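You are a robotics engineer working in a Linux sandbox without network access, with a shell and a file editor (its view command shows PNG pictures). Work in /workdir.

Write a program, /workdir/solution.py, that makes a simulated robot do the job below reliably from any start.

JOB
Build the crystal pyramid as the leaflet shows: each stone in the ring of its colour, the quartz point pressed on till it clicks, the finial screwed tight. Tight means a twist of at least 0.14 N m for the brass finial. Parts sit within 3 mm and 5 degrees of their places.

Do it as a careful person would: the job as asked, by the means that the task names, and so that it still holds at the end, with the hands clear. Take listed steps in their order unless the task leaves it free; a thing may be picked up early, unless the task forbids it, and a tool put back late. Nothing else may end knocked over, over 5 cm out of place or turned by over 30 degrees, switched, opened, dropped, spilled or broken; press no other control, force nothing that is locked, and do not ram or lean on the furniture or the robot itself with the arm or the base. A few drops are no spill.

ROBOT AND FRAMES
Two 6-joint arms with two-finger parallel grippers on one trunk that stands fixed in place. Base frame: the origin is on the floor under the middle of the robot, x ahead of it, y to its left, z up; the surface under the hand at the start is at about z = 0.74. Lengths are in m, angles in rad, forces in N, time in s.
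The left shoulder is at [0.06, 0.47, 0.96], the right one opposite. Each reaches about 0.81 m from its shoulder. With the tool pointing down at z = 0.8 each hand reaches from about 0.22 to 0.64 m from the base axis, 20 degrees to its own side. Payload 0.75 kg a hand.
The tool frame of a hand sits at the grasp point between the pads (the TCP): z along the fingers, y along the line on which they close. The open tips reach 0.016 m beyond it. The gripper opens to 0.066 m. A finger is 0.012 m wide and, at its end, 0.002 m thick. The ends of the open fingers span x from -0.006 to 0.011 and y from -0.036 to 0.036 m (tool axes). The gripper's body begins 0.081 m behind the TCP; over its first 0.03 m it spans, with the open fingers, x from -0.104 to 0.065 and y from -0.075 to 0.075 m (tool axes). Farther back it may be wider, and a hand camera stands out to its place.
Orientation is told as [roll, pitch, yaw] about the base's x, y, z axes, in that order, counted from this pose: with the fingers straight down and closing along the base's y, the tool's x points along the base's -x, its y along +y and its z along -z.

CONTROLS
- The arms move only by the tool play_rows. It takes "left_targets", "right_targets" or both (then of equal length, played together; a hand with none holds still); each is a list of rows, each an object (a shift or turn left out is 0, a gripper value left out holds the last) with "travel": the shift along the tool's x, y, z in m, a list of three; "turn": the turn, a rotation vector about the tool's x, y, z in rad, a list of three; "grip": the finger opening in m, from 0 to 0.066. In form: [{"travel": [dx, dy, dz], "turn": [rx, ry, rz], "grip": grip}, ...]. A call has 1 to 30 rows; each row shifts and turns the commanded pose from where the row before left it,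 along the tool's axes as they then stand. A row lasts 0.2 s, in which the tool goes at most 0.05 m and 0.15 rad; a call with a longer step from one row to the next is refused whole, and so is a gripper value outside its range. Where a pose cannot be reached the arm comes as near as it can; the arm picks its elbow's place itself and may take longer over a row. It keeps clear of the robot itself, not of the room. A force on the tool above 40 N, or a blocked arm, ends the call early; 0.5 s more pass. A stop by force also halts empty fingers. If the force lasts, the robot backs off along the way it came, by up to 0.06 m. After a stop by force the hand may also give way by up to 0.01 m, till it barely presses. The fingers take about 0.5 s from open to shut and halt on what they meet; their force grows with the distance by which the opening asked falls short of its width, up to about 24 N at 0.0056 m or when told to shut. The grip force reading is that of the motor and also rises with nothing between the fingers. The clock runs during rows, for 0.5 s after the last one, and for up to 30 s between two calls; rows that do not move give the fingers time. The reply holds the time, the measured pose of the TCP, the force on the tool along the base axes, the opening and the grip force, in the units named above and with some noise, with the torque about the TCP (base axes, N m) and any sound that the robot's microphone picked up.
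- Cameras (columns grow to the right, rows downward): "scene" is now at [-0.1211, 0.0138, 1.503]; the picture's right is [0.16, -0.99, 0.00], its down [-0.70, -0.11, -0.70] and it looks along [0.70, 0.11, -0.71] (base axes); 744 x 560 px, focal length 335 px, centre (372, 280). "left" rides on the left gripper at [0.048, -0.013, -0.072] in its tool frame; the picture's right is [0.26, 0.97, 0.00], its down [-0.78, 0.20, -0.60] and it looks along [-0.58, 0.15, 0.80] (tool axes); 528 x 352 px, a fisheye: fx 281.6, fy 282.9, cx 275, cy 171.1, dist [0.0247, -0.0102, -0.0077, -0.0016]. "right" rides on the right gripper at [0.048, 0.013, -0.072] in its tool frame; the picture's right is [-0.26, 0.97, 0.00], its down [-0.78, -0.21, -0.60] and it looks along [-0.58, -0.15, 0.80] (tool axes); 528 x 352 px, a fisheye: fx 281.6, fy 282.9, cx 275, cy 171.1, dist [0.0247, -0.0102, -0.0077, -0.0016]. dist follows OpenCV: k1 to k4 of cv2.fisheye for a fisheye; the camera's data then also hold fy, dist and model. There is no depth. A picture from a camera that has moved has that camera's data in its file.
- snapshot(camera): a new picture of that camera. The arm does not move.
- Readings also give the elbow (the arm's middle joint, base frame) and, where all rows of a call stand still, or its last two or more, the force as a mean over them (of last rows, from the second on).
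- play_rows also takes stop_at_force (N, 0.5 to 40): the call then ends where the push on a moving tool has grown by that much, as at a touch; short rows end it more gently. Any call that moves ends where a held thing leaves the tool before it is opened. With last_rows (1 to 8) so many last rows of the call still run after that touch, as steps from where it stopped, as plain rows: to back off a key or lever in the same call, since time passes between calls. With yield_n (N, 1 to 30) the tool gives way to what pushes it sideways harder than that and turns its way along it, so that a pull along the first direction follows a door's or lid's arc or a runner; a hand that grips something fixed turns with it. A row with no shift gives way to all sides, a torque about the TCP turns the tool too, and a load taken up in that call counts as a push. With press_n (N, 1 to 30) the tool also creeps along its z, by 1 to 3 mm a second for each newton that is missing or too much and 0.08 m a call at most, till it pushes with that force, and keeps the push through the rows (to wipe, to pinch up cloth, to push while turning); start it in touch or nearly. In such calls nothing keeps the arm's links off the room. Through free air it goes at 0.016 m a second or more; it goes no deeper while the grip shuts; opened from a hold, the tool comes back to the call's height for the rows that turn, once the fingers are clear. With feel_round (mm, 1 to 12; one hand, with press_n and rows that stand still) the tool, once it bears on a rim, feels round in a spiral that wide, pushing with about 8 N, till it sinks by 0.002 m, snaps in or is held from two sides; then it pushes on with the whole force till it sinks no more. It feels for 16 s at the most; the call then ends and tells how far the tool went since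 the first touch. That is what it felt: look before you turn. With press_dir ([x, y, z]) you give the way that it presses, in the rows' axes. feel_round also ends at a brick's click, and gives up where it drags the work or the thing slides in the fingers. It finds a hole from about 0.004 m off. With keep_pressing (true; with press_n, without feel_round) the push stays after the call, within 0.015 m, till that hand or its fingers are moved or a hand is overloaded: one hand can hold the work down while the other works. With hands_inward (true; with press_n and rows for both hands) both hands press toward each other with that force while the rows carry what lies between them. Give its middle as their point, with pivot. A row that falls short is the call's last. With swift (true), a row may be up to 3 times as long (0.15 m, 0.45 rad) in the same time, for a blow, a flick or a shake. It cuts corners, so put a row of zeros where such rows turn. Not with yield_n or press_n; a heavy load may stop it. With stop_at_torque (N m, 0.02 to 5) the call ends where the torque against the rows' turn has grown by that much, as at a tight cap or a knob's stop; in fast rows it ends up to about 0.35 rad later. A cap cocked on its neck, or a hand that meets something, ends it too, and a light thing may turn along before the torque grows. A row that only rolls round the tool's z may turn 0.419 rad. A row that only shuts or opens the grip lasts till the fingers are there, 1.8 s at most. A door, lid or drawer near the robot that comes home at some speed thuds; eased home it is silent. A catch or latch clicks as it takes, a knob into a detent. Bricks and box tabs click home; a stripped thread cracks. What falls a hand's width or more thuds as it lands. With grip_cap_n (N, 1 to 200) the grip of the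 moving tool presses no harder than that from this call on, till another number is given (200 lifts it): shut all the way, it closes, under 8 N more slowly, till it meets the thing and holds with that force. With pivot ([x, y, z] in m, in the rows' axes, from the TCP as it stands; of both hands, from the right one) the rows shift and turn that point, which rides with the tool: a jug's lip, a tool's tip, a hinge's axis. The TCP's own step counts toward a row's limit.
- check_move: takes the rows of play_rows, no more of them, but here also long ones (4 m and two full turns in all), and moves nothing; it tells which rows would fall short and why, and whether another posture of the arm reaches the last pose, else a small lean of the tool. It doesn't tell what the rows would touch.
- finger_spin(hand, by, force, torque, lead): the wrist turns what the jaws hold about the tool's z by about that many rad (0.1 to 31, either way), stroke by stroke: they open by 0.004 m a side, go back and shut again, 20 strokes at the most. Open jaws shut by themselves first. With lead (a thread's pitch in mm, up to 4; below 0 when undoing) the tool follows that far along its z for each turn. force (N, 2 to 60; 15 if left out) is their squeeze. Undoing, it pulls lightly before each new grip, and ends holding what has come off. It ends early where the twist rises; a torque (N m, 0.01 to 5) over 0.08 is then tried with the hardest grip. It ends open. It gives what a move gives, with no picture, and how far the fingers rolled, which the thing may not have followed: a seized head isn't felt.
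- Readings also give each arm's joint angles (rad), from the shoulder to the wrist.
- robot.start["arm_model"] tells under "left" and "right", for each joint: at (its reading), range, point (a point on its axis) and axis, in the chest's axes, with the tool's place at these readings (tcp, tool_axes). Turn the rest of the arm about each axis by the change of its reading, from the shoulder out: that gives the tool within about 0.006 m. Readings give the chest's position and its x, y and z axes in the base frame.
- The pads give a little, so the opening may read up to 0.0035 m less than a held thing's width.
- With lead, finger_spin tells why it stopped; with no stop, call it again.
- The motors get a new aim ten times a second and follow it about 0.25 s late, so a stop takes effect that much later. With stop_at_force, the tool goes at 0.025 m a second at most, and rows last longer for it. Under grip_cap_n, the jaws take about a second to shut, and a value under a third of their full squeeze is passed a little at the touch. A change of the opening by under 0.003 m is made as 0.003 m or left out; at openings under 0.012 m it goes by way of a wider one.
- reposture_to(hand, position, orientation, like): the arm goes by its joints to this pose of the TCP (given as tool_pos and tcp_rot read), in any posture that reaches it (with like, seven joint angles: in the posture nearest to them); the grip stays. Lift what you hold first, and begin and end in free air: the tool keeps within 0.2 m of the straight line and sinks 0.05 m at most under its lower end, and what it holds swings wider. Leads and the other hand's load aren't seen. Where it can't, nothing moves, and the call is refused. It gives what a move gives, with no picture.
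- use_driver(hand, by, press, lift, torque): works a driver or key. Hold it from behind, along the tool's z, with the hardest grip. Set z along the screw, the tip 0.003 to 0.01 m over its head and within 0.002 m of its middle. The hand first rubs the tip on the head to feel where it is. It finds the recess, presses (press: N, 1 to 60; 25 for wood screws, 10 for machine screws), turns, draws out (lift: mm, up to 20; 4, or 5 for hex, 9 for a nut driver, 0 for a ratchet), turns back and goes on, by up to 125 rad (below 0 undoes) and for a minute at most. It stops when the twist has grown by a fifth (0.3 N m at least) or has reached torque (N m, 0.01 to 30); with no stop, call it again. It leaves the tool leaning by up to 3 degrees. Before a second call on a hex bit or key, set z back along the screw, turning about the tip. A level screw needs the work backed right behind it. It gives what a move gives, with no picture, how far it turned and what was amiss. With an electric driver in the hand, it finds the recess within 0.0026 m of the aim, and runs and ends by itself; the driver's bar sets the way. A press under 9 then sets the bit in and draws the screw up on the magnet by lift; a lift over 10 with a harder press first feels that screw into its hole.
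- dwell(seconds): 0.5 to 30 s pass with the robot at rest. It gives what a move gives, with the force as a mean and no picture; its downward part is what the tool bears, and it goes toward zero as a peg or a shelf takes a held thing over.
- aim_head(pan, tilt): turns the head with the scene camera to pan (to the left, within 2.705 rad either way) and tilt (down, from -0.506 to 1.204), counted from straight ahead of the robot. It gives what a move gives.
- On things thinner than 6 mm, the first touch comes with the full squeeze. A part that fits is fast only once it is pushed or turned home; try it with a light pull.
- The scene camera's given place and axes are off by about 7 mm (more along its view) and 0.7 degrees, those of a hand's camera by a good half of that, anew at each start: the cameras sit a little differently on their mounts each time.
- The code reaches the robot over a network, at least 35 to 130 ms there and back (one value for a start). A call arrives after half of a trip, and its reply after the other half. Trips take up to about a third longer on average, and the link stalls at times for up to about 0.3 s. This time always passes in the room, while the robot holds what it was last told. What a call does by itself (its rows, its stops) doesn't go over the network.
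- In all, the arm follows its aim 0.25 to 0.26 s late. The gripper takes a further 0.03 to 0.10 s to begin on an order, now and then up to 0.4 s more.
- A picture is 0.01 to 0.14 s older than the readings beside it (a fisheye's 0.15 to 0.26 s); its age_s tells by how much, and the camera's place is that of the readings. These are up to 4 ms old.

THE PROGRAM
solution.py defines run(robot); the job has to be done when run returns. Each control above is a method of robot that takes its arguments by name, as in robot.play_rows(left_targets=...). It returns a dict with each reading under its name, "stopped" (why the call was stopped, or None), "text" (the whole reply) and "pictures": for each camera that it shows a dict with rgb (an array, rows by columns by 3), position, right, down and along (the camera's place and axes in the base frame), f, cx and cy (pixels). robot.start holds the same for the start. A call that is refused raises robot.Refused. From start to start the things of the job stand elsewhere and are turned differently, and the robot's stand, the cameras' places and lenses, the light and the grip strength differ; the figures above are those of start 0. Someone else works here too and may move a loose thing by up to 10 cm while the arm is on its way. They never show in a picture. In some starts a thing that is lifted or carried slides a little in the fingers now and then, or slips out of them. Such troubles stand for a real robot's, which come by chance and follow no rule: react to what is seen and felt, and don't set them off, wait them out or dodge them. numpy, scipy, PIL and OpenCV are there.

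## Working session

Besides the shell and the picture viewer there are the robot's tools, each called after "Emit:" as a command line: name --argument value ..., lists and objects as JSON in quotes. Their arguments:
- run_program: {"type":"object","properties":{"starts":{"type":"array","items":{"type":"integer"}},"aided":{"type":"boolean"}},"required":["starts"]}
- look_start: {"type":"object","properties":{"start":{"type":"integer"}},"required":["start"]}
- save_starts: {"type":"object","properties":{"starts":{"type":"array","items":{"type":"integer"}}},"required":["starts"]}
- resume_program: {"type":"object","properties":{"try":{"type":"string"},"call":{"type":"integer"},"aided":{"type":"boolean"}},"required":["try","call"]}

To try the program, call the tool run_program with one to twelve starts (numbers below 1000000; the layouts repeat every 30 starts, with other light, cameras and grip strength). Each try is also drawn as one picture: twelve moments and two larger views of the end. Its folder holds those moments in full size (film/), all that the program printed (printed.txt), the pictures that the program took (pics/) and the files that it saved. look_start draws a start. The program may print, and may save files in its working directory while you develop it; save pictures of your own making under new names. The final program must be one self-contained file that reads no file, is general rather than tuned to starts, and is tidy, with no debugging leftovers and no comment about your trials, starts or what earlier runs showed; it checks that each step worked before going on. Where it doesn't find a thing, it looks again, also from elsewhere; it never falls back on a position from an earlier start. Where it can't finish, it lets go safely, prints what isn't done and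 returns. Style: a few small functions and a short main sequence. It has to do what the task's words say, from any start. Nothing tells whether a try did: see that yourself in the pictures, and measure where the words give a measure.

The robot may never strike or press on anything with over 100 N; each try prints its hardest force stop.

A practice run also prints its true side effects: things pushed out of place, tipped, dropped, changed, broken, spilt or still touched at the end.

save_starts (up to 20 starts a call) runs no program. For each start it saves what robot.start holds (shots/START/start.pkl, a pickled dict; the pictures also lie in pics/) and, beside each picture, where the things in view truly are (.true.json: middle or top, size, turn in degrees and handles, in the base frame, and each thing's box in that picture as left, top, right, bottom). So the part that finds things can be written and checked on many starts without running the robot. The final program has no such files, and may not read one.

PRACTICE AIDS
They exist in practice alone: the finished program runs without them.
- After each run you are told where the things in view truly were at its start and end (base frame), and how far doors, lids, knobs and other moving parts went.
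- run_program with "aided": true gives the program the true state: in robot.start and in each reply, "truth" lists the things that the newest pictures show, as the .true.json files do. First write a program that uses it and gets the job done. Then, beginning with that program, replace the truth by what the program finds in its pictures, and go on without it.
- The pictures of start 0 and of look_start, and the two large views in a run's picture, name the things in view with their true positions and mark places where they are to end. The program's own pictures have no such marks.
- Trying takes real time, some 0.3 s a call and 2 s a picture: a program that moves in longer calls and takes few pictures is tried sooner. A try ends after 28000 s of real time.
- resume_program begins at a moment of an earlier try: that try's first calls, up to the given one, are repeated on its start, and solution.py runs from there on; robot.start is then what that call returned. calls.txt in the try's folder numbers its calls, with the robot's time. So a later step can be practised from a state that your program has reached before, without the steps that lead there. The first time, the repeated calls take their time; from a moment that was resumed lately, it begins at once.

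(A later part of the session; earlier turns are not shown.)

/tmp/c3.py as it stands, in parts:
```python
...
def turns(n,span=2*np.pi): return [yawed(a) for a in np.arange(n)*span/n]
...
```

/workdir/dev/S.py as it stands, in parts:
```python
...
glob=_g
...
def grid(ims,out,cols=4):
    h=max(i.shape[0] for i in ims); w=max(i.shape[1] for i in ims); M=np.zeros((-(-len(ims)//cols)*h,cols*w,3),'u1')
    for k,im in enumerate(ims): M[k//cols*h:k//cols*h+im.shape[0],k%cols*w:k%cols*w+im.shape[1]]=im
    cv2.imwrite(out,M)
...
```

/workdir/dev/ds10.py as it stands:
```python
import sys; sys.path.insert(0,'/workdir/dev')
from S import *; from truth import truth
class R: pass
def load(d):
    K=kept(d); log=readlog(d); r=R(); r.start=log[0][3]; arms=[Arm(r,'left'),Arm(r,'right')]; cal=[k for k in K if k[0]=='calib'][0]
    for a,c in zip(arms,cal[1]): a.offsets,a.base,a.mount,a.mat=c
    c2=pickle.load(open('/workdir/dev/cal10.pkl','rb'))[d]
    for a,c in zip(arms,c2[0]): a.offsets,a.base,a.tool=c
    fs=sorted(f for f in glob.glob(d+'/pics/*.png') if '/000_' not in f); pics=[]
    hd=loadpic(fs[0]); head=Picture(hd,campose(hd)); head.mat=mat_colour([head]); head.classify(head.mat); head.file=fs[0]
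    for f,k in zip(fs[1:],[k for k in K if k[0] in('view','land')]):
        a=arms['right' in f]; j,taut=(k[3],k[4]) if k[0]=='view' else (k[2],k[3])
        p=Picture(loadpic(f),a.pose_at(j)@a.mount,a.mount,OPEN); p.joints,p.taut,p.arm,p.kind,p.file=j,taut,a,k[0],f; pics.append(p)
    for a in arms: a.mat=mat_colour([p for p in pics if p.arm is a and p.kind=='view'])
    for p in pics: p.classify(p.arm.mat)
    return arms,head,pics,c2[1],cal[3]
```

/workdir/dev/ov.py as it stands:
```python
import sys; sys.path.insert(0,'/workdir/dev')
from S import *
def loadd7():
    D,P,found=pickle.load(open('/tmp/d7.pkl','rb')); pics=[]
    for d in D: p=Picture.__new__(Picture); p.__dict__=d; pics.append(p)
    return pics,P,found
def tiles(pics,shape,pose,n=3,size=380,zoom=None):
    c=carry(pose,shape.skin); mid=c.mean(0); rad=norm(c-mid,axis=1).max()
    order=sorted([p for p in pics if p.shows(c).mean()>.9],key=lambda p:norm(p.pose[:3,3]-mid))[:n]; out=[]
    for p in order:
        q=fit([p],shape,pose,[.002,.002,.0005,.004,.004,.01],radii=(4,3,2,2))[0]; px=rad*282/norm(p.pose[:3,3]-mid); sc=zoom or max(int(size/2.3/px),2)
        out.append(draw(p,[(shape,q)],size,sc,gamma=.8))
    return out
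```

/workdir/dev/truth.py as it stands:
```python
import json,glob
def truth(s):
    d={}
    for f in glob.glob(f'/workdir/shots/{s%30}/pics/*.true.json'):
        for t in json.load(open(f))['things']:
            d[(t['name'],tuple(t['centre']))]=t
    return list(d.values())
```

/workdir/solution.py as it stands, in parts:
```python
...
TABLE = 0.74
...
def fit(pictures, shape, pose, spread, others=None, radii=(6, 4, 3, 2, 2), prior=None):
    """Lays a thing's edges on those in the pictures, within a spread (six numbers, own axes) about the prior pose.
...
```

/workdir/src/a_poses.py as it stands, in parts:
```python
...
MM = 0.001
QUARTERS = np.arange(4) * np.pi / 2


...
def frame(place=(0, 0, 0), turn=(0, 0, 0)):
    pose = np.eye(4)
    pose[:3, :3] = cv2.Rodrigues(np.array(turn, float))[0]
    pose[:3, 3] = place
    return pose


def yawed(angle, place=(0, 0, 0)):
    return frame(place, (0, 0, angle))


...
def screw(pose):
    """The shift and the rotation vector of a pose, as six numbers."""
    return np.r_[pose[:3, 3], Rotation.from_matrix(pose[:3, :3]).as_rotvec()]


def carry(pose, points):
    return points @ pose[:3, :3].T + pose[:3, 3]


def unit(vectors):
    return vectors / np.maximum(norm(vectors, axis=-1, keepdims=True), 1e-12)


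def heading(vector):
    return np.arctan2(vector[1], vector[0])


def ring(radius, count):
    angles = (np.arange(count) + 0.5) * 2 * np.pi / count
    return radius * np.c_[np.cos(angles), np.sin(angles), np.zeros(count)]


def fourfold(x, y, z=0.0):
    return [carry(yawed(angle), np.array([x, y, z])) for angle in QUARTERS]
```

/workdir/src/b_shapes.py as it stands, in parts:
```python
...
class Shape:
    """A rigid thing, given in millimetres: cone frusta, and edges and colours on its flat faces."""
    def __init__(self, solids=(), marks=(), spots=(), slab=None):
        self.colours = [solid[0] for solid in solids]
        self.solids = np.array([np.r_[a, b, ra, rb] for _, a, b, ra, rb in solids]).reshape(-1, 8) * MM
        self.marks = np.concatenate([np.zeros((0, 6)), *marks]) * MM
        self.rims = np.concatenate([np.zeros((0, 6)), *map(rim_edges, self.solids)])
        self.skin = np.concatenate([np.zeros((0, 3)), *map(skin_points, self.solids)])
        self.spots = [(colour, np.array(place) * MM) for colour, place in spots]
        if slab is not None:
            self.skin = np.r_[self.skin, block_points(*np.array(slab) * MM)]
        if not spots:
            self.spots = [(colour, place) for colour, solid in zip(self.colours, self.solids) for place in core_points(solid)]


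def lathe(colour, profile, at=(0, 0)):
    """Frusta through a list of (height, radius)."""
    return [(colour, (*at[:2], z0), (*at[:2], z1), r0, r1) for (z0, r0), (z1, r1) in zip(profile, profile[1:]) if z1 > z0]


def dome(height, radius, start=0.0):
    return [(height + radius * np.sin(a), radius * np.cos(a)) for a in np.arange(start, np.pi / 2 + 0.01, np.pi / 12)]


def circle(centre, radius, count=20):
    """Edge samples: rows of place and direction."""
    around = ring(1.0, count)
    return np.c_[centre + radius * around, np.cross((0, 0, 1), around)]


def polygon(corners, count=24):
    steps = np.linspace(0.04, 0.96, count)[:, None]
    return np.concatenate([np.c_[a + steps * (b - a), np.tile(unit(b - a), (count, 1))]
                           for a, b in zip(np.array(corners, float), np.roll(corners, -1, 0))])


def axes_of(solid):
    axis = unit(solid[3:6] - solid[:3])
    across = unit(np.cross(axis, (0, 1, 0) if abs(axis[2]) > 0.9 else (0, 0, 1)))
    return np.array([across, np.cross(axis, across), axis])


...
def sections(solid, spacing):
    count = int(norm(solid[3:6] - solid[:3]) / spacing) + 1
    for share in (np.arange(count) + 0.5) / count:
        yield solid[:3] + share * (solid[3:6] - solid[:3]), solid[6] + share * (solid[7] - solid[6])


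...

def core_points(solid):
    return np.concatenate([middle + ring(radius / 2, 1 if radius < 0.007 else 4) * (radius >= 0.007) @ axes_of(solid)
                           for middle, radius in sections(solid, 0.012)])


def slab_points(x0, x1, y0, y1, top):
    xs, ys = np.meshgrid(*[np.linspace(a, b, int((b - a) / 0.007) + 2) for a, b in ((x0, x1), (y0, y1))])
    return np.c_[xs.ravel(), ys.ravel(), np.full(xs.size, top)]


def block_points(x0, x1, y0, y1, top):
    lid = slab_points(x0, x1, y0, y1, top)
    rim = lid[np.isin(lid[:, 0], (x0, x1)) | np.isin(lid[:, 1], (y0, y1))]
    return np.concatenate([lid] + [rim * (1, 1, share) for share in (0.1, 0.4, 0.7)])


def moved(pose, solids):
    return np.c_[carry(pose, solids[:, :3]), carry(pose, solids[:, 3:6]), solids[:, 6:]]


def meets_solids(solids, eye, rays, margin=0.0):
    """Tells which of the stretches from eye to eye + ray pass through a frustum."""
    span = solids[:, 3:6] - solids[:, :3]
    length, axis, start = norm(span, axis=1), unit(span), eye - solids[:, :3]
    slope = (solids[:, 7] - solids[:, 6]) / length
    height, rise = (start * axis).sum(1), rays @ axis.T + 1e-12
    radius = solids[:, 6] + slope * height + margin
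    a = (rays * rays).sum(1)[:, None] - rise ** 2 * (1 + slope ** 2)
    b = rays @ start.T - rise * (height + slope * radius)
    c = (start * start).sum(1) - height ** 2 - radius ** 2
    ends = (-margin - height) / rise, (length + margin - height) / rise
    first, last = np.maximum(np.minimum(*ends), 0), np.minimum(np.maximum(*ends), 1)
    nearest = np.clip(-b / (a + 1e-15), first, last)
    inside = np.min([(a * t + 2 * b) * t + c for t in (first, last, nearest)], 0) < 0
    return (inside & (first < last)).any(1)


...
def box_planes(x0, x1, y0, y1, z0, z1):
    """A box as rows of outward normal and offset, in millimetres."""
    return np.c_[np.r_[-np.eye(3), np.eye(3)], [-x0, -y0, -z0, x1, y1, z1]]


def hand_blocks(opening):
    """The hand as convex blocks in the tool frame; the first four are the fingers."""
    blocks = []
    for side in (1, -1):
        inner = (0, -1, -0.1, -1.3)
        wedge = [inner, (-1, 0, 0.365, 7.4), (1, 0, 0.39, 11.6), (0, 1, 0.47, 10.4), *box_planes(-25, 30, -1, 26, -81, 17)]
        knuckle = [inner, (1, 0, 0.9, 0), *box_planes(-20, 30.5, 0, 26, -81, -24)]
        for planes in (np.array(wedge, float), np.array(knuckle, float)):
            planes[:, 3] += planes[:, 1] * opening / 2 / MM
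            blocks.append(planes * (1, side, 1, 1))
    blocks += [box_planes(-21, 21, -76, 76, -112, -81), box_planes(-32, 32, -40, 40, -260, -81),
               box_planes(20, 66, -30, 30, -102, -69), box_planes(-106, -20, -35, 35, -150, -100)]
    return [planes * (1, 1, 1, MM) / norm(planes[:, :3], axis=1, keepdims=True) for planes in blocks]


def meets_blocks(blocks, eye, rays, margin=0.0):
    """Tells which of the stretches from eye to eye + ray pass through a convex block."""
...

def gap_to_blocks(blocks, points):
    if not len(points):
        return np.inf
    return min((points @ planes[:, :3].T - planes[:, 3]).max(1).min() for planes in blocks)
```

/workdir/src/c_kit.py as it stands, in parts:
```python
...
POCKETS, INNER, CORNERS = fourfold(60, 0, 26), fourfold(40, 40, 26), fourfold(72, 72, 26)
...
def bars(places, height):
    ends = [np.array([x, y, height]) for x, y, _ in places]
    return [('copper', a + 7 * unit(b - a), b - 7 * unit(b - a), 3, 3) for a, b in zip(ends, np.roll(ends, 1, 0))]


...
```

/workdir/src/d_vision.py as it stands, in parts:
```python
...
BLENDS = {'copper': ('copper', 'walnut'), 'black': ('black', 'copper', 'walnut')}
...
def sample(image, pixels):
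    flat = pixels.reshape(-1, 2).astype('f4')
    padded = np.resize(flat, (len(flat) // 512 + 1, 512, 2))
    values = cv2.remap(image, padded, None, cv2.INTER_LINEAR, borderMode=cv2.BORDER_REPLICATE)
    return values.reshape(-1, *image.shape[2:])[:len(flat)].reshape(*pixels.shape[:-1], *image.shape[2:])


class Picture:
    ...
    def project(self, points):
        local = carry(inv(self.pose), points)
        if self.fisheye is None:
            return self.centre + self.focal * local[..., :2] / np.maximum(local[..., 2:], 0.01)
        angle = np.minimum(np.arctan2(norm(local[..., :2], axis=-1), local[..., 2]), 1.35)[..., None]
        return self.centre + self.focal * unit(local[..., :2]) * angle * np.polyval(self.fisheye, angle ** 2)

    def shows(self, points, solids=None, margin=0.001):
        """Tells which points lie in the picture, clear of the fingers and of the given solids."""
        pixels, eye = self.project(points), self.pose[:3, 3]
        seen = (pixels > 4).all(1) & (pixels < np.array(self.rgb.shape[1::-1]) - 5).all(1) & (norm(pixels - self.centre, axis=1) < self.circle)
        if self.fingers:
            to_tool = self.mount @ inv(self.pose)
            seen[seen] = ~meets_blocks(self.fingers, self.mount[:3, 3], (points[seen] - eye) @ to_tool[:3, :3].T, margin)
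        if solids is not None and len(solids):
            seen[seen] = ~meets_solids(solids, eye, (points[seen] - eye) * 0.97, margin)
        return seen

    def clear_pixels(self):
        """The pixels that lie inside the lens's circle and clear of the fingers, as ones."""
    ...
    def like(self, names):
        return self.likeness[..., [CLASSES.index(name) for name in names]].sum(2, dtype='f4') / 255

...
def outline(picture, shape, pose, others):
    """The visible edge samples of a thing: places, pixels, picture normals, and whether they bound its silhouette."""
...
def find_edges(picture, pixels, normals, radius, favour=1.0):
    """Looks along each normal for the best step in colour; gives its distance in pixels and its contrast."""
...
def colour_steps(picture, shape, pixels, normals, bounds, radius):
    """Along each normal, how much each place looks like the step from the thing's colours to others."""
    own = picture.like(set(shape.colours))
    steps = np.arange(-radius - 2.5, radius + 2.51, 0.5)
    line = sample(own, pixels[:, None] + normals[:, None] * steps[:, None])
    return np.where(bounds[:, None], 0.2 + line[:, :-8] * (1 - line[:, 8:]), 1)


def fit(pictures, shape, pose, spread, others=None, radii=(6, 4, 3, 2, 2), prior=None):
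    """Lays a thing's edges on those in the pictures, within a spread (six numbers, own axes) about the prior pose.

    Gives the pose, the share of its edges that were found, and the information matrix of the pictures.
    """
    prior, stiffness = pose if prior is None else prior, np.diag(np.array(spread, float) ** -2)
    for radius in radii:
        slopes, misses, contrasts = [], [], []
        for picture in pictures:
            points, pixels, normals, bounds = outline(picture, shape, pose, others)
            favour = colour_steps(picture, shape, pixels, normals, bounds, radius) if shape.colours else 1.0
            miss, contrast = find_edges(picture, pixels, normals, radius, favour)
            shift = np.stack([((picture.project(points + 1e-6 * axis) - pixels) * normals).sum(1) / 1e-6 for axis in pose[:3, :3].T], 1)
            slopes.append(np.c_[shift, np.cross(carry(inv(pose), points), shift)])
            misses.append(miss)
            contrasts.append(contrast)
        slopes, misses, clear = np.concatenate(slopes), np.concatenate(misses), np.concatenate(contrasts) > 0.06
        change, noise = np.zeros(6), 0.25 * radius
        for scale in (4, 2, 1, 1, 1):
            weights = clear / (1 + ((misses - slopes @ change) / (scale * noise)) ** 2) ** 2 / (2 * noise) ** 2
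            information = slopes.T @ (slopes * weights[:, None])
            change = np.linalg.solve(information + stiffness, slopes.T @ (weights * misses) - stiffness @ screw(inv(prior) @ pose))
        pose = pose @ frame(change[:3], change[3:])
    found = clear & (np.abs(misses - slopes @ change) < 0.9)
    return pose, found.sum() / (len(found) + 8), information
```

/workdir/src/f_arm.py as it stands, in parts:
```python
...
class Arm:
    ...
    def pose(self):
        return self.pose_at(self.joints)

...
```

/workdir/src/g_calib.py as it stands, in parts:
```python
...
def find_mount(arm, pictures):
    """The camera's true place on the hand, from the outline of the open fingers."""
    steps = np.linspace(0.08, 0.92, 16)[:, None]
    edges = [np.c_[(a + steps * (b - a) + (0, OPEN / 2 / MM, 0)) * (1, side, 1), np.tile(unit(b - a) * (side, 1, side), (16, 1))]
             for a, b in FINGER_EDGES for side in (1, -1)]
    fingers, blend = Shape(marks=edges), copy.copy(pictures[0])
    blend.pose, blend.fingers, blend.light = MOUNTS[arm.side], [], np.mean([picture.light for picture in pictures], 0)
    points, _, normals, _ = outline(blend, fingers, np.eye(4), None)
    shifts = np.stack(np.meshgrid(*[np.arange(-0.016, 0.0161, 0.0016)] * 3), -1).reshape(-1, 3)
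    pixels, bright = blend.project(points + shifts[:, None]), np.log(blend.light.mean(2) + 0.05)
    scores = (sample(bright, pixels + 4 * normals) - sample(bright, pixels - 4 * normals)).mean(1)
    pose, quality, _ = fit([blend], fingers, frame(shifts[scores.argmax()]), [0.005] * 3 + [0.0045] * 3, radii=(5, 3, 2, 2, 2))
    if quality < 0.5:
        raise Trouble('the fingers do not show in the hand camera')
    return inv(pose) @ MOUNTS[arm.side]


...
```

View /tmp/a.png

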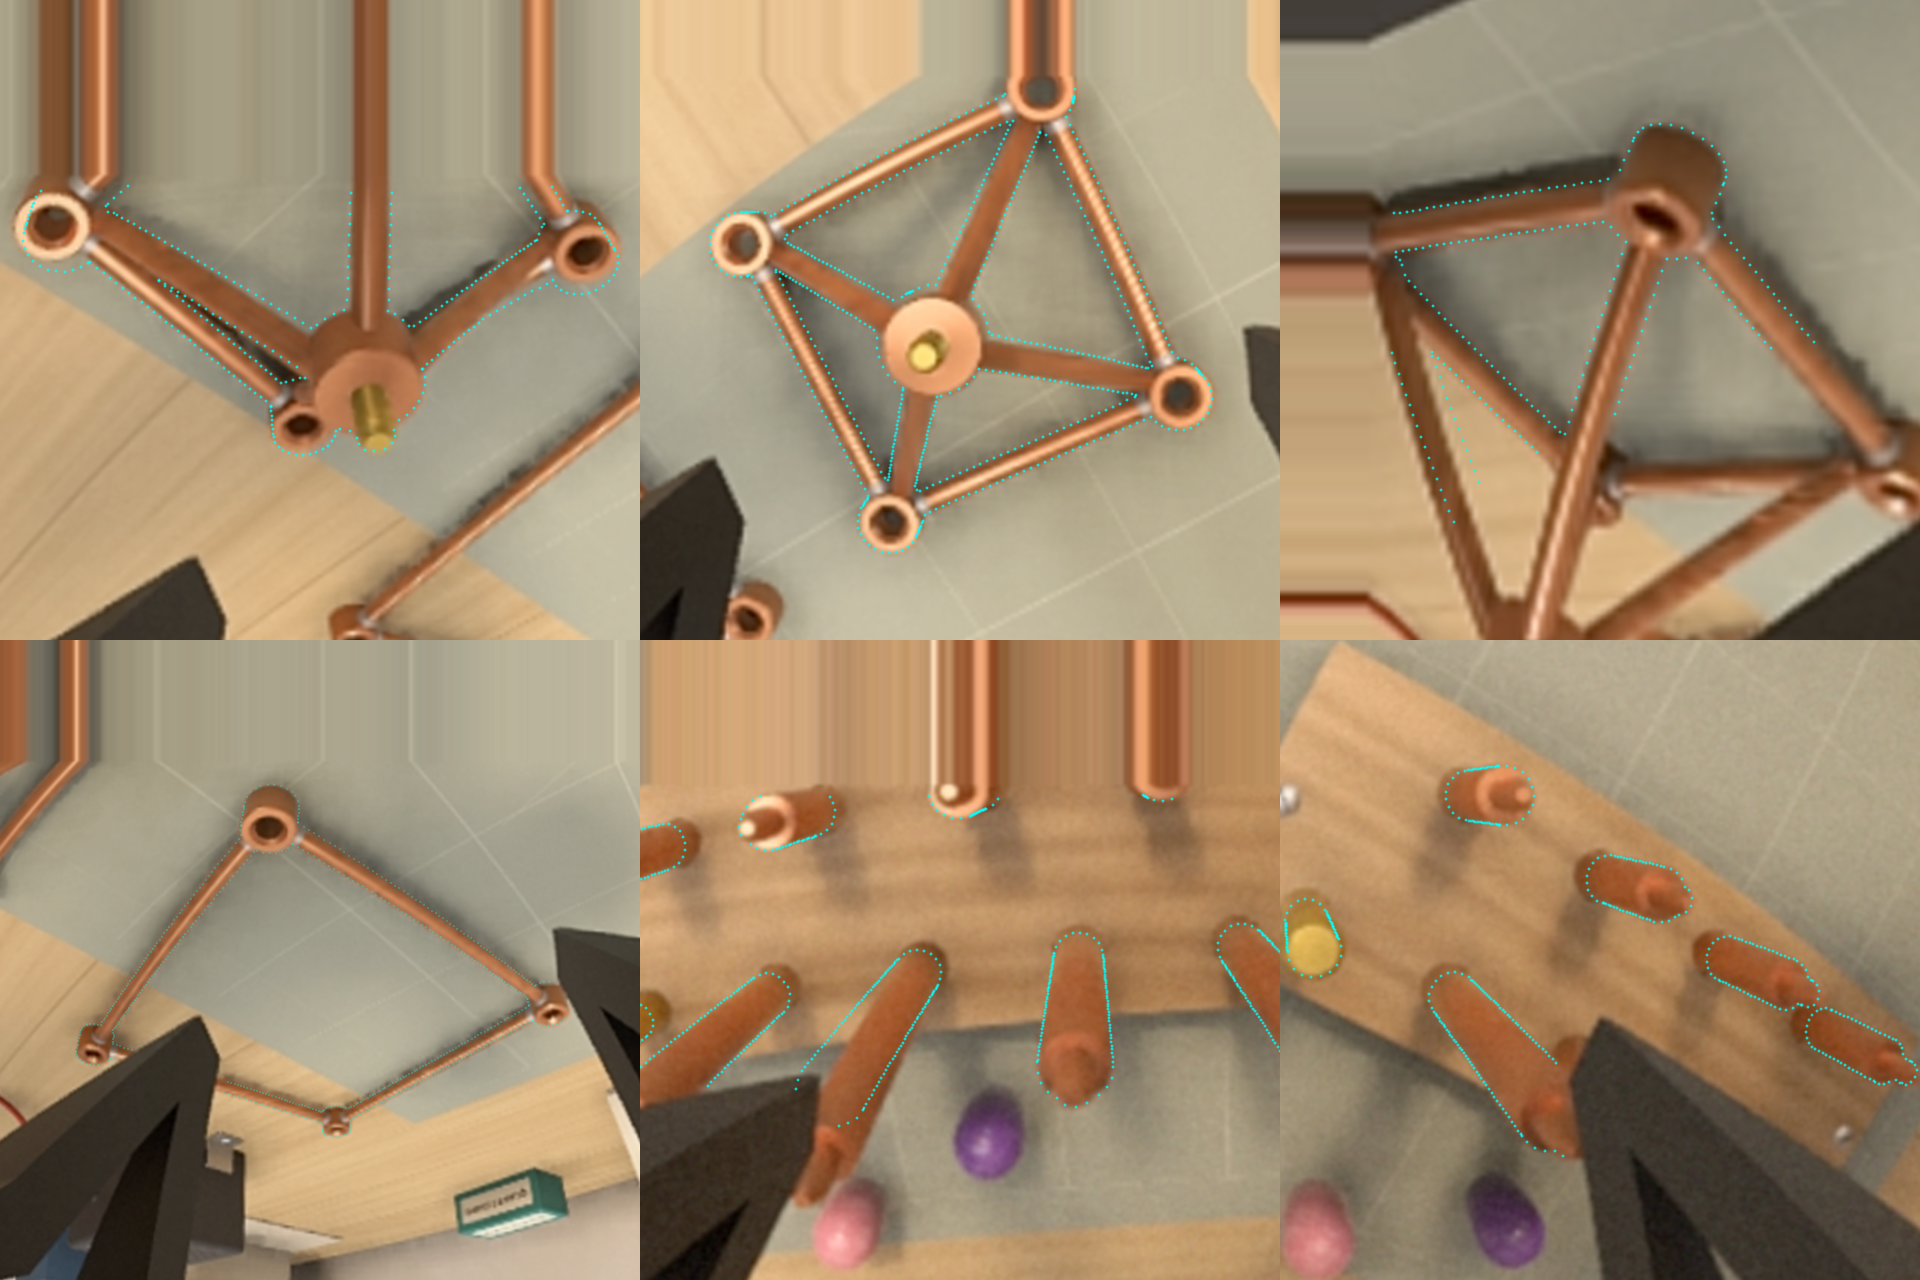

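```bash
cd /workdir && cat > dev/dims.py <<'E'
import sys; sys.path.insert(0,'/workdir/dev')
from S import *
def fit_dims(make,par,cases,prior=1.0,rounds=4,first=(4,3,2)):
    """cases: list of (picture, pose, others)"""
    names=list(par); x=np.array([par[n] for n in names],float); x0=x.copy(); poses=[c[1] for c in cases]
    for rnd in range(rounds):
        sh=make(**dict(zip(names,x))); alts=[make(**dict(zip(names,x+.05*e))) for e in np.eye(len(x))]; H=np.eye(len(x))/prior**2; g=-(x-x0)/prior**2; Q=[]
        for i,(p,pose0,oth) in enumerate(cases):
            sp=np.array([.002,.002,.0004,.003,.003,.01]); pose,q,_=fit([p],sh,poses[i],sp,oth,radii=first if rnd==0 else (2,),prior=pose0); poses[i]=pose; Q.append(q)
            if q<.4: continue
            pts,px,nr,b=outline(p,sh,pose,oth); miss,con=find_edges(p,px,nr,2.5,colour_steps(p,sh,px,nr,b,2.5) if sh.colours else 1.)
            shift=np.stack([((p.project(pts+1e-6*a)-px)*nr).sum(1)/1e-6 for a in pose[:3,:3].T],1); A=np.c_[shift,np.cross(carry(inv(pose),pts),shift)]*sp
            D=[]; ok=np.ones(len(pts),bool)
            for al in alts:
                p2,px2,n2,_=outline(p,al,pose,oth); dd,k=KDTree(p2).query(pts); D.append(((px2[k]-px)*(nr+n2[k])/2).sum(1)/.05); ok&=(dd<.0012)&((nr*n2[k]).sum(1)>.9)
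            D=np.array(D).T; w=ok*(con>.06)/(1+(miss/(1.2 if rnd<2 else .6))**2)**2/1.5**2; J=np.c_[D,A]; Hh=J.T@(J*w[:,None]); gg=J.T@(w*miss); n=len(x); Hh[n:,n:]+=np.eye(6); gg[n:]-=screw(inv(pose0)@pose)/sp
            K=Hh[:n,n:]@inv(Hh[n:,n:]); H+=Hh[:n,:n]-K@Hh[n:,:n]; g+=gg[:n]-K@gg[n:]
        x=x+np.linalg.solve(H,g)
    print('n',len(cases),'q %.2f'%np.median(Q),' '.join('%s=%.2f(%.2f)'%t for t in zip(names,x,np.sqrt(np.diag(inv(H))))),flush=True)
    return dict(zip(names,x))
E
cat > /tmp/c9.py <<'E'
import sys; sys.path.insert(0,'/workdir/dev')
from ds10 import *; from dims import *; from ov import *
F=pickle.load(open('dev/found10.pkl','rb')); RP=[(0,40*k) for k in range(1,5)]; SP=[(-44,40*k-20) for k in range(1,5)]
def hole(pl,r,z,n=14): return circle(np.array([pl[0],pl[1],z]),r,n)
def eyeshape(pl,er,eh,ei,br,bh): return [s for p in pl for s in lathe('copper',[(0,er),(eh,er)],p)]+[(c,a,b,br,br) for c,a,b,_,_ in bars(pl,bh)],[hole(p,ei,eh) for p in pl]
def tie(er,eh,ei,br,bh): return Shape(*eyeshape(CORNERS,er,eh,ei,br,bh))
def pyr(er,eh,ei,br,bh,lr,l0,l1,hr,h0,h1,sr,s1):
    so,m=eyeshape(INNER,er,eh,ei,br,bh); return Shape(so+[('copper',a,b,lr,lr) for a,b in zip(fourfold(34,34,l0),fourfold(5,5,l1))]+lathe('copper',[(h0,hr),(h1,hr)])+lathe('brass',[(h1,sr),(s1,sr)]),m)
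M={'tie':(tie,dict(er=8,eh=12,ei=5,br=2.5,bh=6)),'pyr':(pyr,dict(er=8,eh=12,ei=5,br=2.5,bh=6,lr=3,l0=8,l1=52,hr=10,h0=50,h1=61,sr=3,s1=75)),
 'finial':(lambda r0,r1,r2,r3,r4,r5,r6,t:Shape(lathe('brass',[(0,r0),(3,r1),(7,r2),(11,r3),(15,r4),(19,r5),(23,r6),(t,.5)])),dict(r0=8,r1=11.2,r2=13.3,r3=14,r4=13.3,r5=11.2,r6=7,t=28)),
 'quartz':(lambda cr,ch,pr,ph,t:Shape(lathe('brass',[(0,cr),(ch,cr)])+lathe('white',[(ch,pr),(ph,pr),(t,.3)])),dict(cr=9.5,ch=12,pr=9.7,ph=34,t=47)),
 'coil':(lambda r,h,i:Shape(lathe('copper',[(0,r),(h,r)]),[hole((0,0),i,h)]),dict(r=9.4,h=24,i=6.5)),
 'disc':(lambda r,h,i:Shape(lathe('black',[(0,r),(h,r)]),[hole((0,0),i,h)]),dict(r=24.5,h=10,i=6.7)),
 'purple':(lambda r0,r1,r,h:Shape(lathe('purple',[(0,r0),(3,r1),(7,r)]+dome(h-r,r))),dict(r0=7.5,r1=9.2,r=10,h=31)),
 'rack':(lambda top,r,t,s,pr,pl,tr,tl,sr,sh,x0,x1,y0,y1:Shape([so for p in RP for so in lathe('copper',[(top,r),(t,r),(t,pr),(t+pl,pr),(t+tl,tr)],p)]+[so for p in SP for so in lathe('copper',[(top,r),(s,r),(s,pr),(s+pl,pr),(s+tl,tr)],p)]+lathe('brass',[(top,sr),(sh,sr)]),[polygon([(x0,y0,top),(x1,y0,top),(x1,y1,top),(x0,y1,top)])]),
   dict(top=22,r=6,t=106,s=56,pr=3,pl=9,tr=1.5,tl=13,sr=5.7,sh=67,x0=-66,x1=22,y0=-25,y1=190))}
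cases={n:[] for n in M}; which=sys.argv[1:]
def add(pics,found,P):
    for n in which:
        sh=M[n][0](**M[n][1]); oth=np.concatenate([moved(found[k],M[k][0](**M[k][1]).solids) for k in M if k!=n]); pose=found[n].copy(); pose=yawed(heading(pose[:,0]),(*pose[:2,3],TABLE)); c=carry(pose,sh.skin)
        o=sorted([p for p in pics if p.shows(c,oth).mean()>(.6 if n in('rack','tie') else .9)],key=lambda p:norm(p.pose[:3,3]-c.mean(0)))[:4]
        cases[n]+=[(p,pose,oth) for p in o]
for d in sorted(glob.glob('runs/010_*')):
    arms,head,pics,P,P0=load(d); add(pics,F[d],P)
pics,P,F7=loadd7(); add(pics,F7,P)
for n in which: print(n,end=' '); fit_dims(*M[n],cases[n],prior=2)
E
(python3 /tmp/c9.py tie pyr coil disc > /tmp/o1 2>&1 &) ; python3 /tmp/c9.py finial quartz purple rack; sleep 5; cat /tmp/o1
```

```text
finial n 40 q 0.80 r0=7.89(0.40) r1=10.79(0.19) r2=13.25(0.11) r3=13.57(0.11) r4=13.69(0.07) r5=12.52(0.12) r6=9.83(0.18) t=27.18(1.12)
quartz n 41 q 0.75 cr=9.45(0.08) ch=11.35(1.28) pr=8.98(0.06) ph=33.36(0.27) t=46.41(0.29)
purple n 38 q 0.93 r0=8.93(0.17) r1=9.26(0.15) r=9.71(0.05) h=31.49(0.20)
rack n 41 q 0.90 top=18.07(0.14) r=5.96(0.02) t=105.86(0.18) s=55.37(0.22) pr=3.67(0.06) pl=8.10(0.27) tr=2.36(0.14) tl=12.37(0.23) sr=6.01(0.05) sh=66.09(0.26) x0=-61.91(0.13) x1=22.23(0.34) y0=-23.94(0.12) y1=190.03(0.98)
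tie n 42 q 0.79 er=7.61(0.07) eh=11.75(0.13) ei=5.31(0.12) br=3.19(0.03) bh=5.39(0.09)
pyr n 35 q 0.79 er=7.70(0.06) eh=12.00(0.14) ei=4.65(0.09) br=1.87(0.04) bh=8.13(0.11) lr=3.03(0.03) l0=8.23(0.17) l1=57.99(0.16) hr=9.05(0.13) h0=52.80(0.77) h1=64.90(0.29) sr=2.79(0.17) s1=76.30(0.33)
coil n 44 q 0.79 r=9.41(0.05) h=23.71(0.18) i=6.56(0.09)
disc n 38 q 0.77 r=24.81(0.08) h=9.58(0.25) i=7.11(0.18)
```

```bash
cd /workdir
python3 - <<'E'
import json,glob,collections
c=collections.Counter(); ex={}
for f in glob.glob('shots/*/pics/*.true.json'):
    for t in json.load(open(f))['things']: c[t['name']]+=1; ex[t['name']]=t
for k in c: print(c[k],k,ex[k]['centre'],ex[k]['size'],ex[k].get('tilt'),[x for x in ex[k] if x not in('name','centre','size','yaw','tilt','foot_top_z','box')])
import sys; sys.path.insert(0,'dev')
from truth import truth; import numpy as np
for s in range(30):
    T=truth(s); p=[t for t in T if 'plinth' in t['name']][0]; r=[t for t in T if 'spindle' in t['name']][0]; c=np.array(p['centre'][:2])
    print(s,c,p['yaw'],r['centre'][:2],'%.2f %.2f'%(np.hypot(*(c-(.06,.47))),np.hypot(*(c-(.06,-.47)))),end=' | ' if s%2==0 else '\n')
E
cat > /tmp/c10.py <<'E'
import sys; sys.path.insert(0,'/workdir/dev')
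from ov import *
pics,P,F=loadd7(); ims=[]
for p in [pics[3],pics[-3]]:
    im=p.rgb[...,::-1].copy(); im=(255*(im/255.)**.6).astype('u1'); m=p.clear_pixels()>.5; im=cv2.resize(im,None,fx=1.6,fy=1.6); m=cv2.resize(m.astype('u1'),None,fx=1.6,fy=1.6)
    cv2.drawContours(im,cv2.findContours(m,cv2.RETR_LIST,cv2.CHAIN_APPROX_NONE)[0],-1,(0,255,0),1); ims.append(im)
grid(ims,'/tmp/a.png',2)
E
python3 /tmp/c10.py
```

```text
90 walnut plinth [0.513, -0.081, 0.753] [0.184, 0.184, 0.026] 0 []
360 tall copper post [0.632, 0.195, 0.803] [0.012, 0.012, 0.113] 0 []
360 short copper post [0.588, 0.175, 0.778] [0.012, 0.012, 0.063] 0 []
90 brass spindle [0.632, 0.155, 0.776] [0.012, 0.012, 0.061] 0 []
90 black spiral disc [0.37, 0.071, 0.745] [0.05, 0.048, 0.01] 0 []
90 copper coil [0.441, 0.175, 0.752] [0.019, 0.018, 0.024] 0 []
90 purple stone [0.501, 0.187, 0.755] [0.02, 0.02, 0.031] 0 []
90 green stone [0.366, -0.142, 0.755] [0.02, 0.02, 0.031] 0 []
90 blue stone [0.497, 0.264, 0.755] [0.02, 0.02, 0.031] 0 []
90 pink stone [0.718, 0.151, 0.755] [0.02, 0.02, 0.031] 0 []
0 [0.395 0.044] -90.0 [0.482, 0.205] 0.54 0.61 | 1 [ 0.474 -0.032] -89.0 [0.582, 0.155] 0.65 0.60
2 [0.492 0.095] -92.0 [0.632, 0.255] 0.57 0.71 | 3 [ 0.516 -0.015] -95.0 [0.582, 0.155] 0.67 0.64
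4 [ 0.5  -0.02] -90.0 [0.582, 0.155] 0.66 0.63 | 5 [0.436 0.034] 168.0 [0.532, 0.205] 0.58 0.63
6 [ 0.457 -0.006] -84.0 [0.532, 0.205] 0.62 0.61 | 7 [0.392 0.057] -92.0 [0.482, 0.205] 0.53 0.62
8 [0.55 0.08] -90.0 [0.632, 0.255] 0.63 0.74 | 9 [0.376 0.219] -175.0 [0.582, 0.205] 0.40 0.76
10 [ 0.488 -0.023] 173.0 [0.532, 0.155] 0.65 0.62 | 11 [ 0.501 -0.003] 95.0 [0.532, 0.155] 0.65 0.64
12 [0.484 0.067] -9.0 [0.532, 0.255] 0.58 0.68 | 13 [0.493 0.02 ] -65.0 [0.532, 0.205] 0.62 0.65
14 [0.5   0.163] -3.0 [0.532, 0.305] 0.54 0.77 | 15 [0.545 0.014] 171.0 [0.582, 0.205] 0.67 0.69
16 [ 0.532 -0.034] 5.0 [0.582, 0.155] 0.69 0.64 | 17 [ 0.492 -0.021] -94.0 [0.532, 0.155] 0.65 0.62
18 [ 0.436 -0.049] -97.0 [0.532, 0.155] 0.64 0.56 | 19 [0.486 0.03 ] -102.0 [0.532, 0.205] 0.61 0.66
20 [0.531 0.012] 82.0 [0.582, 0.205] 0.66 0.67 | 21 [ 0.391 -0.065] 12.0 [0.532, 0.205] 0.63 0.52
22 [0.386 0.011] -92.0 [0.482, 0.205] 0.56 0.58 | 23 [0.473 0.026] -83.0 [0.532, 0.205] 0.61 0.65
24 [0.52  0.101] 100.0 [0.532, 0.305] 0.59 0.73 | 25 [0.41  0.039] -4.0 [0.532, 0.205] 0.56 0.62
26 [0.498 0.09 ] -80.0 [0.582, 0.255] 0.58 0.71 | 27 [0.454 0.005] -3.0 [0.582, 0.155] 0.61 0.62
28 [ 0.513 -0.081] 84.0 [0.632, 0.155] 0.71 0.60 | 29 [0.573 0.108] -133.0 [0.632, 0.305] 0.63 0.77
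```

View /tmp/a.png

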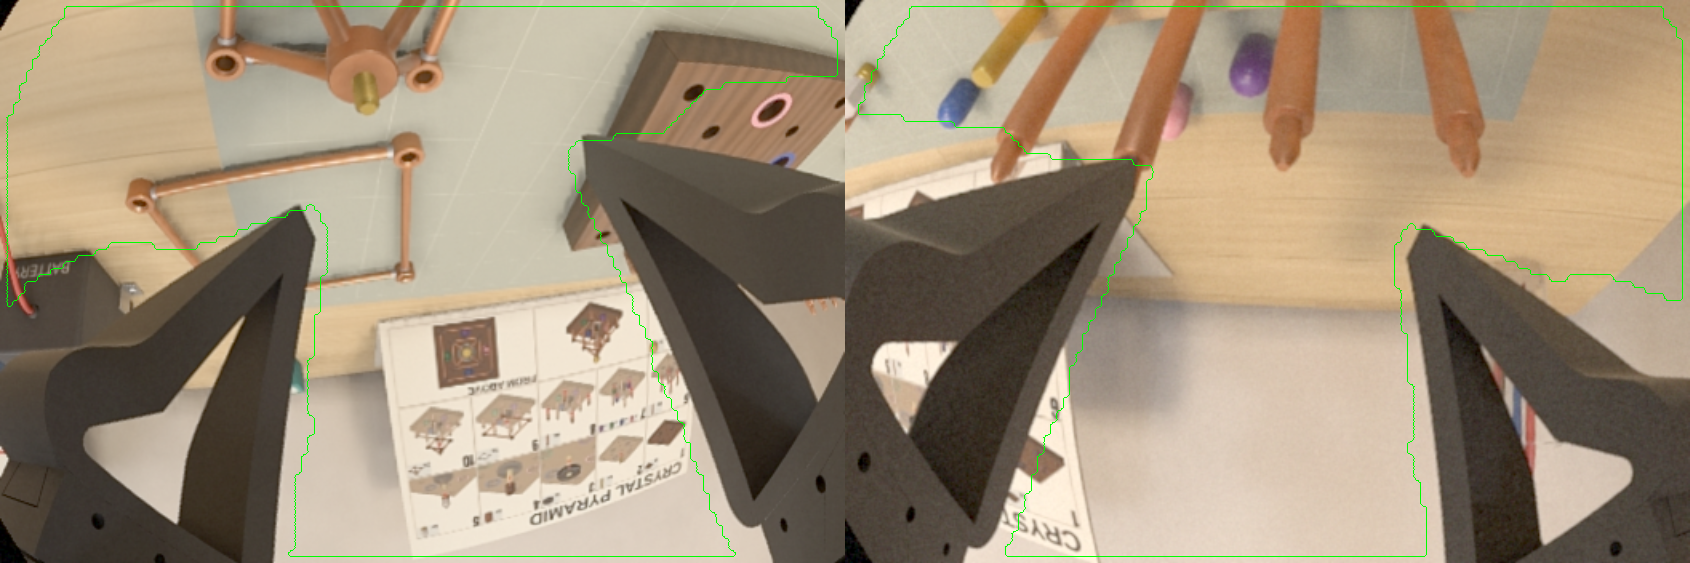

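```bash
cd /workdir && python3 - <<'E'
p='src/a_poses.py'; s=open(p).read()
s=s.replace('''def carry(''','''def between(start, end, step):
    """Poses along the straight way from start to end, a step or less apart."""
    change = screw(inv(start) @ end)
    count = int(max(norm(change[:3]), 0.15 * norm(change[3:])) / step) + 1
    return [start @ frame(change[:3] * k / count, change[3:] * k / count) for k in range(1, count + 1)]


def carry(''')
s=s.replace('''def ring(''','''def turns(count, span=2 * np.pi):
    return [yawed(span * k / count) for k in range(count)]


def ring(''')
s=s.replace("QUARTERS = np.arange(4) * np.pi / 2\n","").replace("[carry(yawed(angle), np.array([x, y, z])) for angle in QUARTERS]","[carry(turn, np.array([x, y, z])) for turn in turns(4)]")
open(p,'w').write(s)

p='src/b_shapes.py'; s=open(p).read()
s=s.replace('''        if slab is not None:
            self.skin = np.r_[self.skin, block_points(*np.array(slab) * MM)]
''','''        self.blocks = [] if slab is None else [box_planes(*slab[:4], 0, slab[4]) * (1, 1, 1, MM)]
        if slab is not None:
            self.skin = np.r_[self.skin, block_points(*np.array(slab) * MM)]
''')
s=s.replace('''def lathe(''','''    def hides(self, eye, rays, margin):
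        return meets_solids(self.solids, eye, rays, margin) | meets_blocks(self.blocks, eye, rays)


def lathe(''').replace("core_points(solid)]\n\n\n    def hides","core_points(solid)]\n\n    def hides")
i=s.index('def core_points'); j=s.index('def slab_points')
s=s[:i]+'''def core_points(solid):
    return np.concatenate([middle + ring(0.7 * radius, int(radius / 0.002)) @ axes_of(solid) if radius > 0.007 else middle[None]
                           for middle, radius in sections(solid, 0.012)])


'''+s[j:]
i=s.index('def moved('); j=s.index('def meets_solids'); s=s[:i]+s[j:]
s=s.replace('''def hand_blocks(opening):''','''HAND_BOXES = [(-21, 21, -76, 76, -112, -81), (-32, 32, -40, 40, -260, -81), (20, 66, -30, 30, -102, -69), (-106, -20, -35, 35, -150, -100)]
HAND_CORNERS = np.array([corner for box in HAND_BOXES for corner in itertools.product(box[:2], box[2:4], box[4:])]) * MM


def hand_blocks(opening):''')
i=s.index("    blocks += [box_planes(-21"); j=s.index("    return [planes * (1, 1, 1, MM)")
s=s[:i]+"    blocks += [box_planes(*box) for box in HAND_BOXES]\n"+s[j:]
i=s.index('def gap_to_blocks')
s=s[:i]+'''def gaps_to_blocks(blocks, points):
    return np.min([(points @ planes[:, :3].T - planes[:, 3]).max(1) for planes in blocks], 0)


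'''
open(p,'w').write(s)

p='src/d_vision.py'; s=open(p).read()
s=s.replace('''    def shows(self, points, solids=None, margin=0.001):
        """Tells which points lie in the picture, clear of the fingers and of the given solids."""''','''    def shows(self, points, others=(), margin=0.001):
        """Tells which points lie in the picture, clear of the fingers and of other things."""''')
s=s.replace('''        if solids is not None and len(solids):
            seen[seen] = ~meets_solids(solids, eye, (points[seen] - eye) * 0.97, margin)
''','''        rays = points - eye - 0.002 * unit(points - eye)
        for thing in others:
            seen[seen] = ~thing.shape.hides(carry(inv(thing.pose), eye), rays[seen] @ thing.pose[:3, :3], margin)
''')
i=s.index('def fit(')
s=s[:i]+'''def fit(pictures, shape, pose, spread, others=(), radii=(6, 4, 3, 2, 2), prior=None):
    """Lays a thing's edges on those in the pictures, within a spread (six numbers, own axes) about the prior pose.

    Gives the pose, the share of its edges that were found, and the information matrix of the pictures.
    """
    prior, stiffness = pose if prior is None else prior, np.diag(np.array(spread, float) ** -2)
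    for radius in radii:
        slopes, misses, contrasts = [], [], []
        for picture in pictures:
            points, pixels, normals, bounds = outline(picture, shape, pose, others)
            favour = colour_steps(picture, shape, pixels, normals, bounds, radius) if shape.colours else 1.0
            miss, contrast = find_edges(picture, pixels, normals, radius, favour)
            shift = np.stack([((picture.project(points + 1e-6 * axis) - pixels) * normals).sum(1) / 1e-6 for axis in pose[:3, :3].T], 1)
            slopes.append(np.c_[shift, np.cross(carry(inv(pose), points), shift)])
            misses.append(miss)
            contrasts.append(contrast)
        slopes, misses, clear = np.concatenate(slopes), np.concatenate(misses), np.concatenate(contrasts) > 0.06
        change, rough = np.zeros(6), 0.00015 * norm(slopes[:, :3], axis=1)
        noise = np.hypot(0.25 * radius, rough)
        for scale in (4, 2, 1, 1, 1):
            weights = clear / (1 + ((misses - slopes @ change) / (scale * noise)) ** 2) ** 2 / (2 * noise) ** 2
            information = slopes.T @ (slopes * weights[:, None])
            change = np.linalg.solve(information + stiffness, slopes.T @ (weights * misses) - stiffness @ screw(inv(prior) @ pose))
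        pose = pose @ frame(change[:3], change[3:])
    found = clear & (np.abs(misses - slopes @ change) < np.hypot(0.9, 3 * rough))
    return pose, found.sum() / (len(found) + 8), information


def colour_match(pictures, shape, pose, others=()):
    """How much the pictures show a thing's own colours where it should be."""
    total, count = 0.0, 0.5
    for picture, colour in itertools.product(pictures, {colour for colour, _ in shape.spots}):
        points = carry(pose, np.array([place for own, place in shape.spots if own == colour]))
        likeness = sample(picture.like(BLENDS.get(colour, (colour,))), picture.project(points[picture.shows(points, others)]))
        total, count = total + likeness.sum(), count + len(likeness)
    return total / count


'''
open(p,'w').write(s)

p='src/g_calib.py'; s=open(p).read()
s=s.replace("np.eye(4), None)","np.eye(4), ())").replace("others=None","others=()")
open(p,'w').write(s)
E
cat > src/c_kit.py <<'E'
# ---------------------------------------------------------------------------------------------- the kit

STONES = ('blue', 'pink', 'purple', 'green')
POCKETS, INNER, CORNERS = fourfold(60, 0, 26), fourfold(40, 40, 26), fourfold(72, 72, 26)
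CENTRE = np.array([0, 0, 26.0])
HOLE_DEPTH, POCKET_DEPTH = 16, 8
RACK_SLOTS = [(0, 0, 6)] + [(0, 40 * k + 40, 6) for k in range(4)] + [(-44, 40 * k + 20, 6) for k in range(4)]


def post(length):
    return [(0, 6), (length, 6), (length, 3.5), (length + 8, 3.5), (length + 13, 1.5)]


def square_frame(places, bar_height, bar_radius, more=()):
    """Four eyes joined by bars."""
    eyes = [solid for place in places for solid in lathe('copper', [(0, 7.6), (12, 7.6)], place)]
    ends = [np.array([x, y, bar_height]) for x, y, _ in places]
    bars = [('copper', a + 7 * unit(b - a), b - 7 * unit(b - a), bar_radius, bar_radius) for a, b in zip(ends, np.roll(ends, 1, 0))]
    return Shape(eyes + bars + list(more), [circle(np.array([x, y, 12]), 4.9, 14) for x, y, _ in places])


def tube(colour, height, radius):
    return Shape(lathe(colour, [(0, radius), (height, radius)]), [circle(np.array([0, 0, height]), 6.6, 16)])


PLINTH = Shape(
    marks=[polygon(fourfold(92, 92, 26))] + [circle(place, 6.55, 16) for place in [CENTRE, *INNER, *CORNERS]]
    + [circle(place, radius) for place in POCKETS for radius in (11.2, 15.2)],
    spots=[('walnut', place) for x, y in ((84, 84), (84, 55), (84, -55), (84, 20), (84, -20), (32, 0)) for place in fourfold(x, y, 26)]
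    + [(colour, place + 13.2 * out) for colour, place in zip(STONES, POCKETS) for out in ring(1, 6)],
    slab=(-92, 92, -92, 92, 26))
RACK = Shape(marks=[polygon([(-62, -24, 18), (22, -24, 18), (22, 190, 18), (-62, 190, 18)])], slab=(-62, 22, -24, 190, 18))
FULL_RACK = Shape([solid for slot, top in zip(RACK_SLOTS, [66] + [106] * 4 + [56] * 4)
                   for solid in lathe('brass' if top == 66 else 'copper', [(18, 6), (top, 6)], slot)],
                  [RACK.marks / MM], slab=(-62, 22, -24, 190, 18))
SPINDLE = Shape(lathe('brass', [(0, 6), (60, 6)]))
DISC, COIL = tube('black', 10, 24.9), tube('copper', 24, 9.4)
QUARTZ = Shape(lathe('brass', [(0, 9.5), (12, 9.5)]) + lathe('white', [(12, 9), (33.4, 9), (46.3, 0.3)]))
TALL_POST, SHORT_POST = Shape(lathe('copper', post(100))), Shape(lathe('copper', post(50)))
STONE = {colour: Shape(lathe(colour, [(0, 8.6), (6, 9.8)] + dome(21.4, 9.8))) for colour in STONES}
TIE = square_frame(CORNERS, 6, 2.7)
PYRAMID = square_frame(INNER, 8, 2, [('copper', a, b, 3, 3) for a, b in zip(fourfold(34, 34, 8), fourfold(5, 5, 58))]
                       + lathe('copper', [(53, 9), (65, 9)]) + lathe('brass', [(65, 2.9), (76, 2.9)]))
FINIAL = Shape(lathe('brass', [(0, 7.9), (3, 10.8), (7, 13.1), (11, 13.8), (15, 13.7), (19, 12.5), (23, 9.8), (27.5, 0.5)]))

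PAD = frame((0.0018, 0, 0.012))
TILTS = np.radians([-20, -10, 0, 10, 20, 30])


class Part:
    """A thing of the job: how it can be gripped, where on the plinth it belongs, and where it is.

    In millimetres: pinch is the point between the pads, width what they grip, seat the place on the plinth,
    and depth the way from where the part meets its mate to its seat. It looks the same after 1 / order of a turn.
    """

    def __init__(self, name, shape, pinch=(0, 0, 0), width=0, seat=(0, 0, 0), depth=0, order=24, tilts=TILTS):
        self.name, self.shape, self.order, self.tilts = name, shape, order, tilts
        self.pinch, self.width, self.seat, self.depth = np.array(pinch) * MM, width * MM, frame(np.array(seat) * MM), depth * MM
        self.pose, self.fitted = None, False

    @property
    def skin(self):
        return carry(self.pose, self.shape.skin)


def kit():
    """The parts in the leaflet's order."""
    foot, sunk = 26 - HOLE_DEPTH, np.array([0, 0, HOLE_DEPTH])
    return [Part('spindle', SPINDLE, (0, 0, 30), 12, CENTRE - sunk, HOLE_DEPTH),
            Part('disc', DISC, (0, 0, 7.5), 50, CENTRE, foot + 34),
            Part('coil', COIL, (0, 0, 13), 18.8, (0, 0, 36), foot + 24),
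            Part('quartz point', QUARTZ, (0, 0, 18), 16.5, (0, 0, 60), foot),
            *(Part('tall post', TALL_POST, (0, 0, 36), 12, hole - sunk, HOLE_DEPTH) for hole in INNER),
            *(Part(colour + ' stone', STONE[colour], (0, 0, 18), 19.6, pocket - (0, 0, POCKET_DEPTH), POCKET_DEPTH)
              for colour, pocket in zip(STONES, POCKETS)),
            *(Part('short post', SHORT_POST, (0, 0, 32), 12, hole - sunk, HOLE_DEPTH) for hole in CORNERS),
            Part('tie frame', TIE, (0, 72, 7.5), 5.4, (0, 0, foot + 50), 13, order=4),
            Part('pyramid frame', PYRAMID, (0, 0, 61), 18, (0, 0, foot + 100), 13, order=4),
            Part('finial', FINIAL, (0, 0, 14), 27.6, (0, 0, foot + 165), 11, tilts=[0])]


E
python3 - <<'E'
import sys; sys.path.insert(0,'/workdir/dev')
from S import *
print([ (p.name,len(p.shape.skin),len(p.shape.spots)) for p in kit()])
E
```

```text
[('spindle', 117, 6), ('disc', 63, 12), ('coil', 55, 12), ('quartz point', 112, 18), ('tall post', 216, 11), ('tall post', 216, 11), ('tall post', 216, 11), ('tall post', 216, 11), ('blue stone', 116, 26), ('pink stone', 116, 26), ('purple stone', 116, 26), ('green stone', 116, 26), ('short post', 119, 7), ('short post', 119, 7), ('short post', 119, 7), ('short post', 119, 7), ('tie frame', 768, 68), ('pyramid frame', 871, 81), ('finial', 83, 33)]
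```

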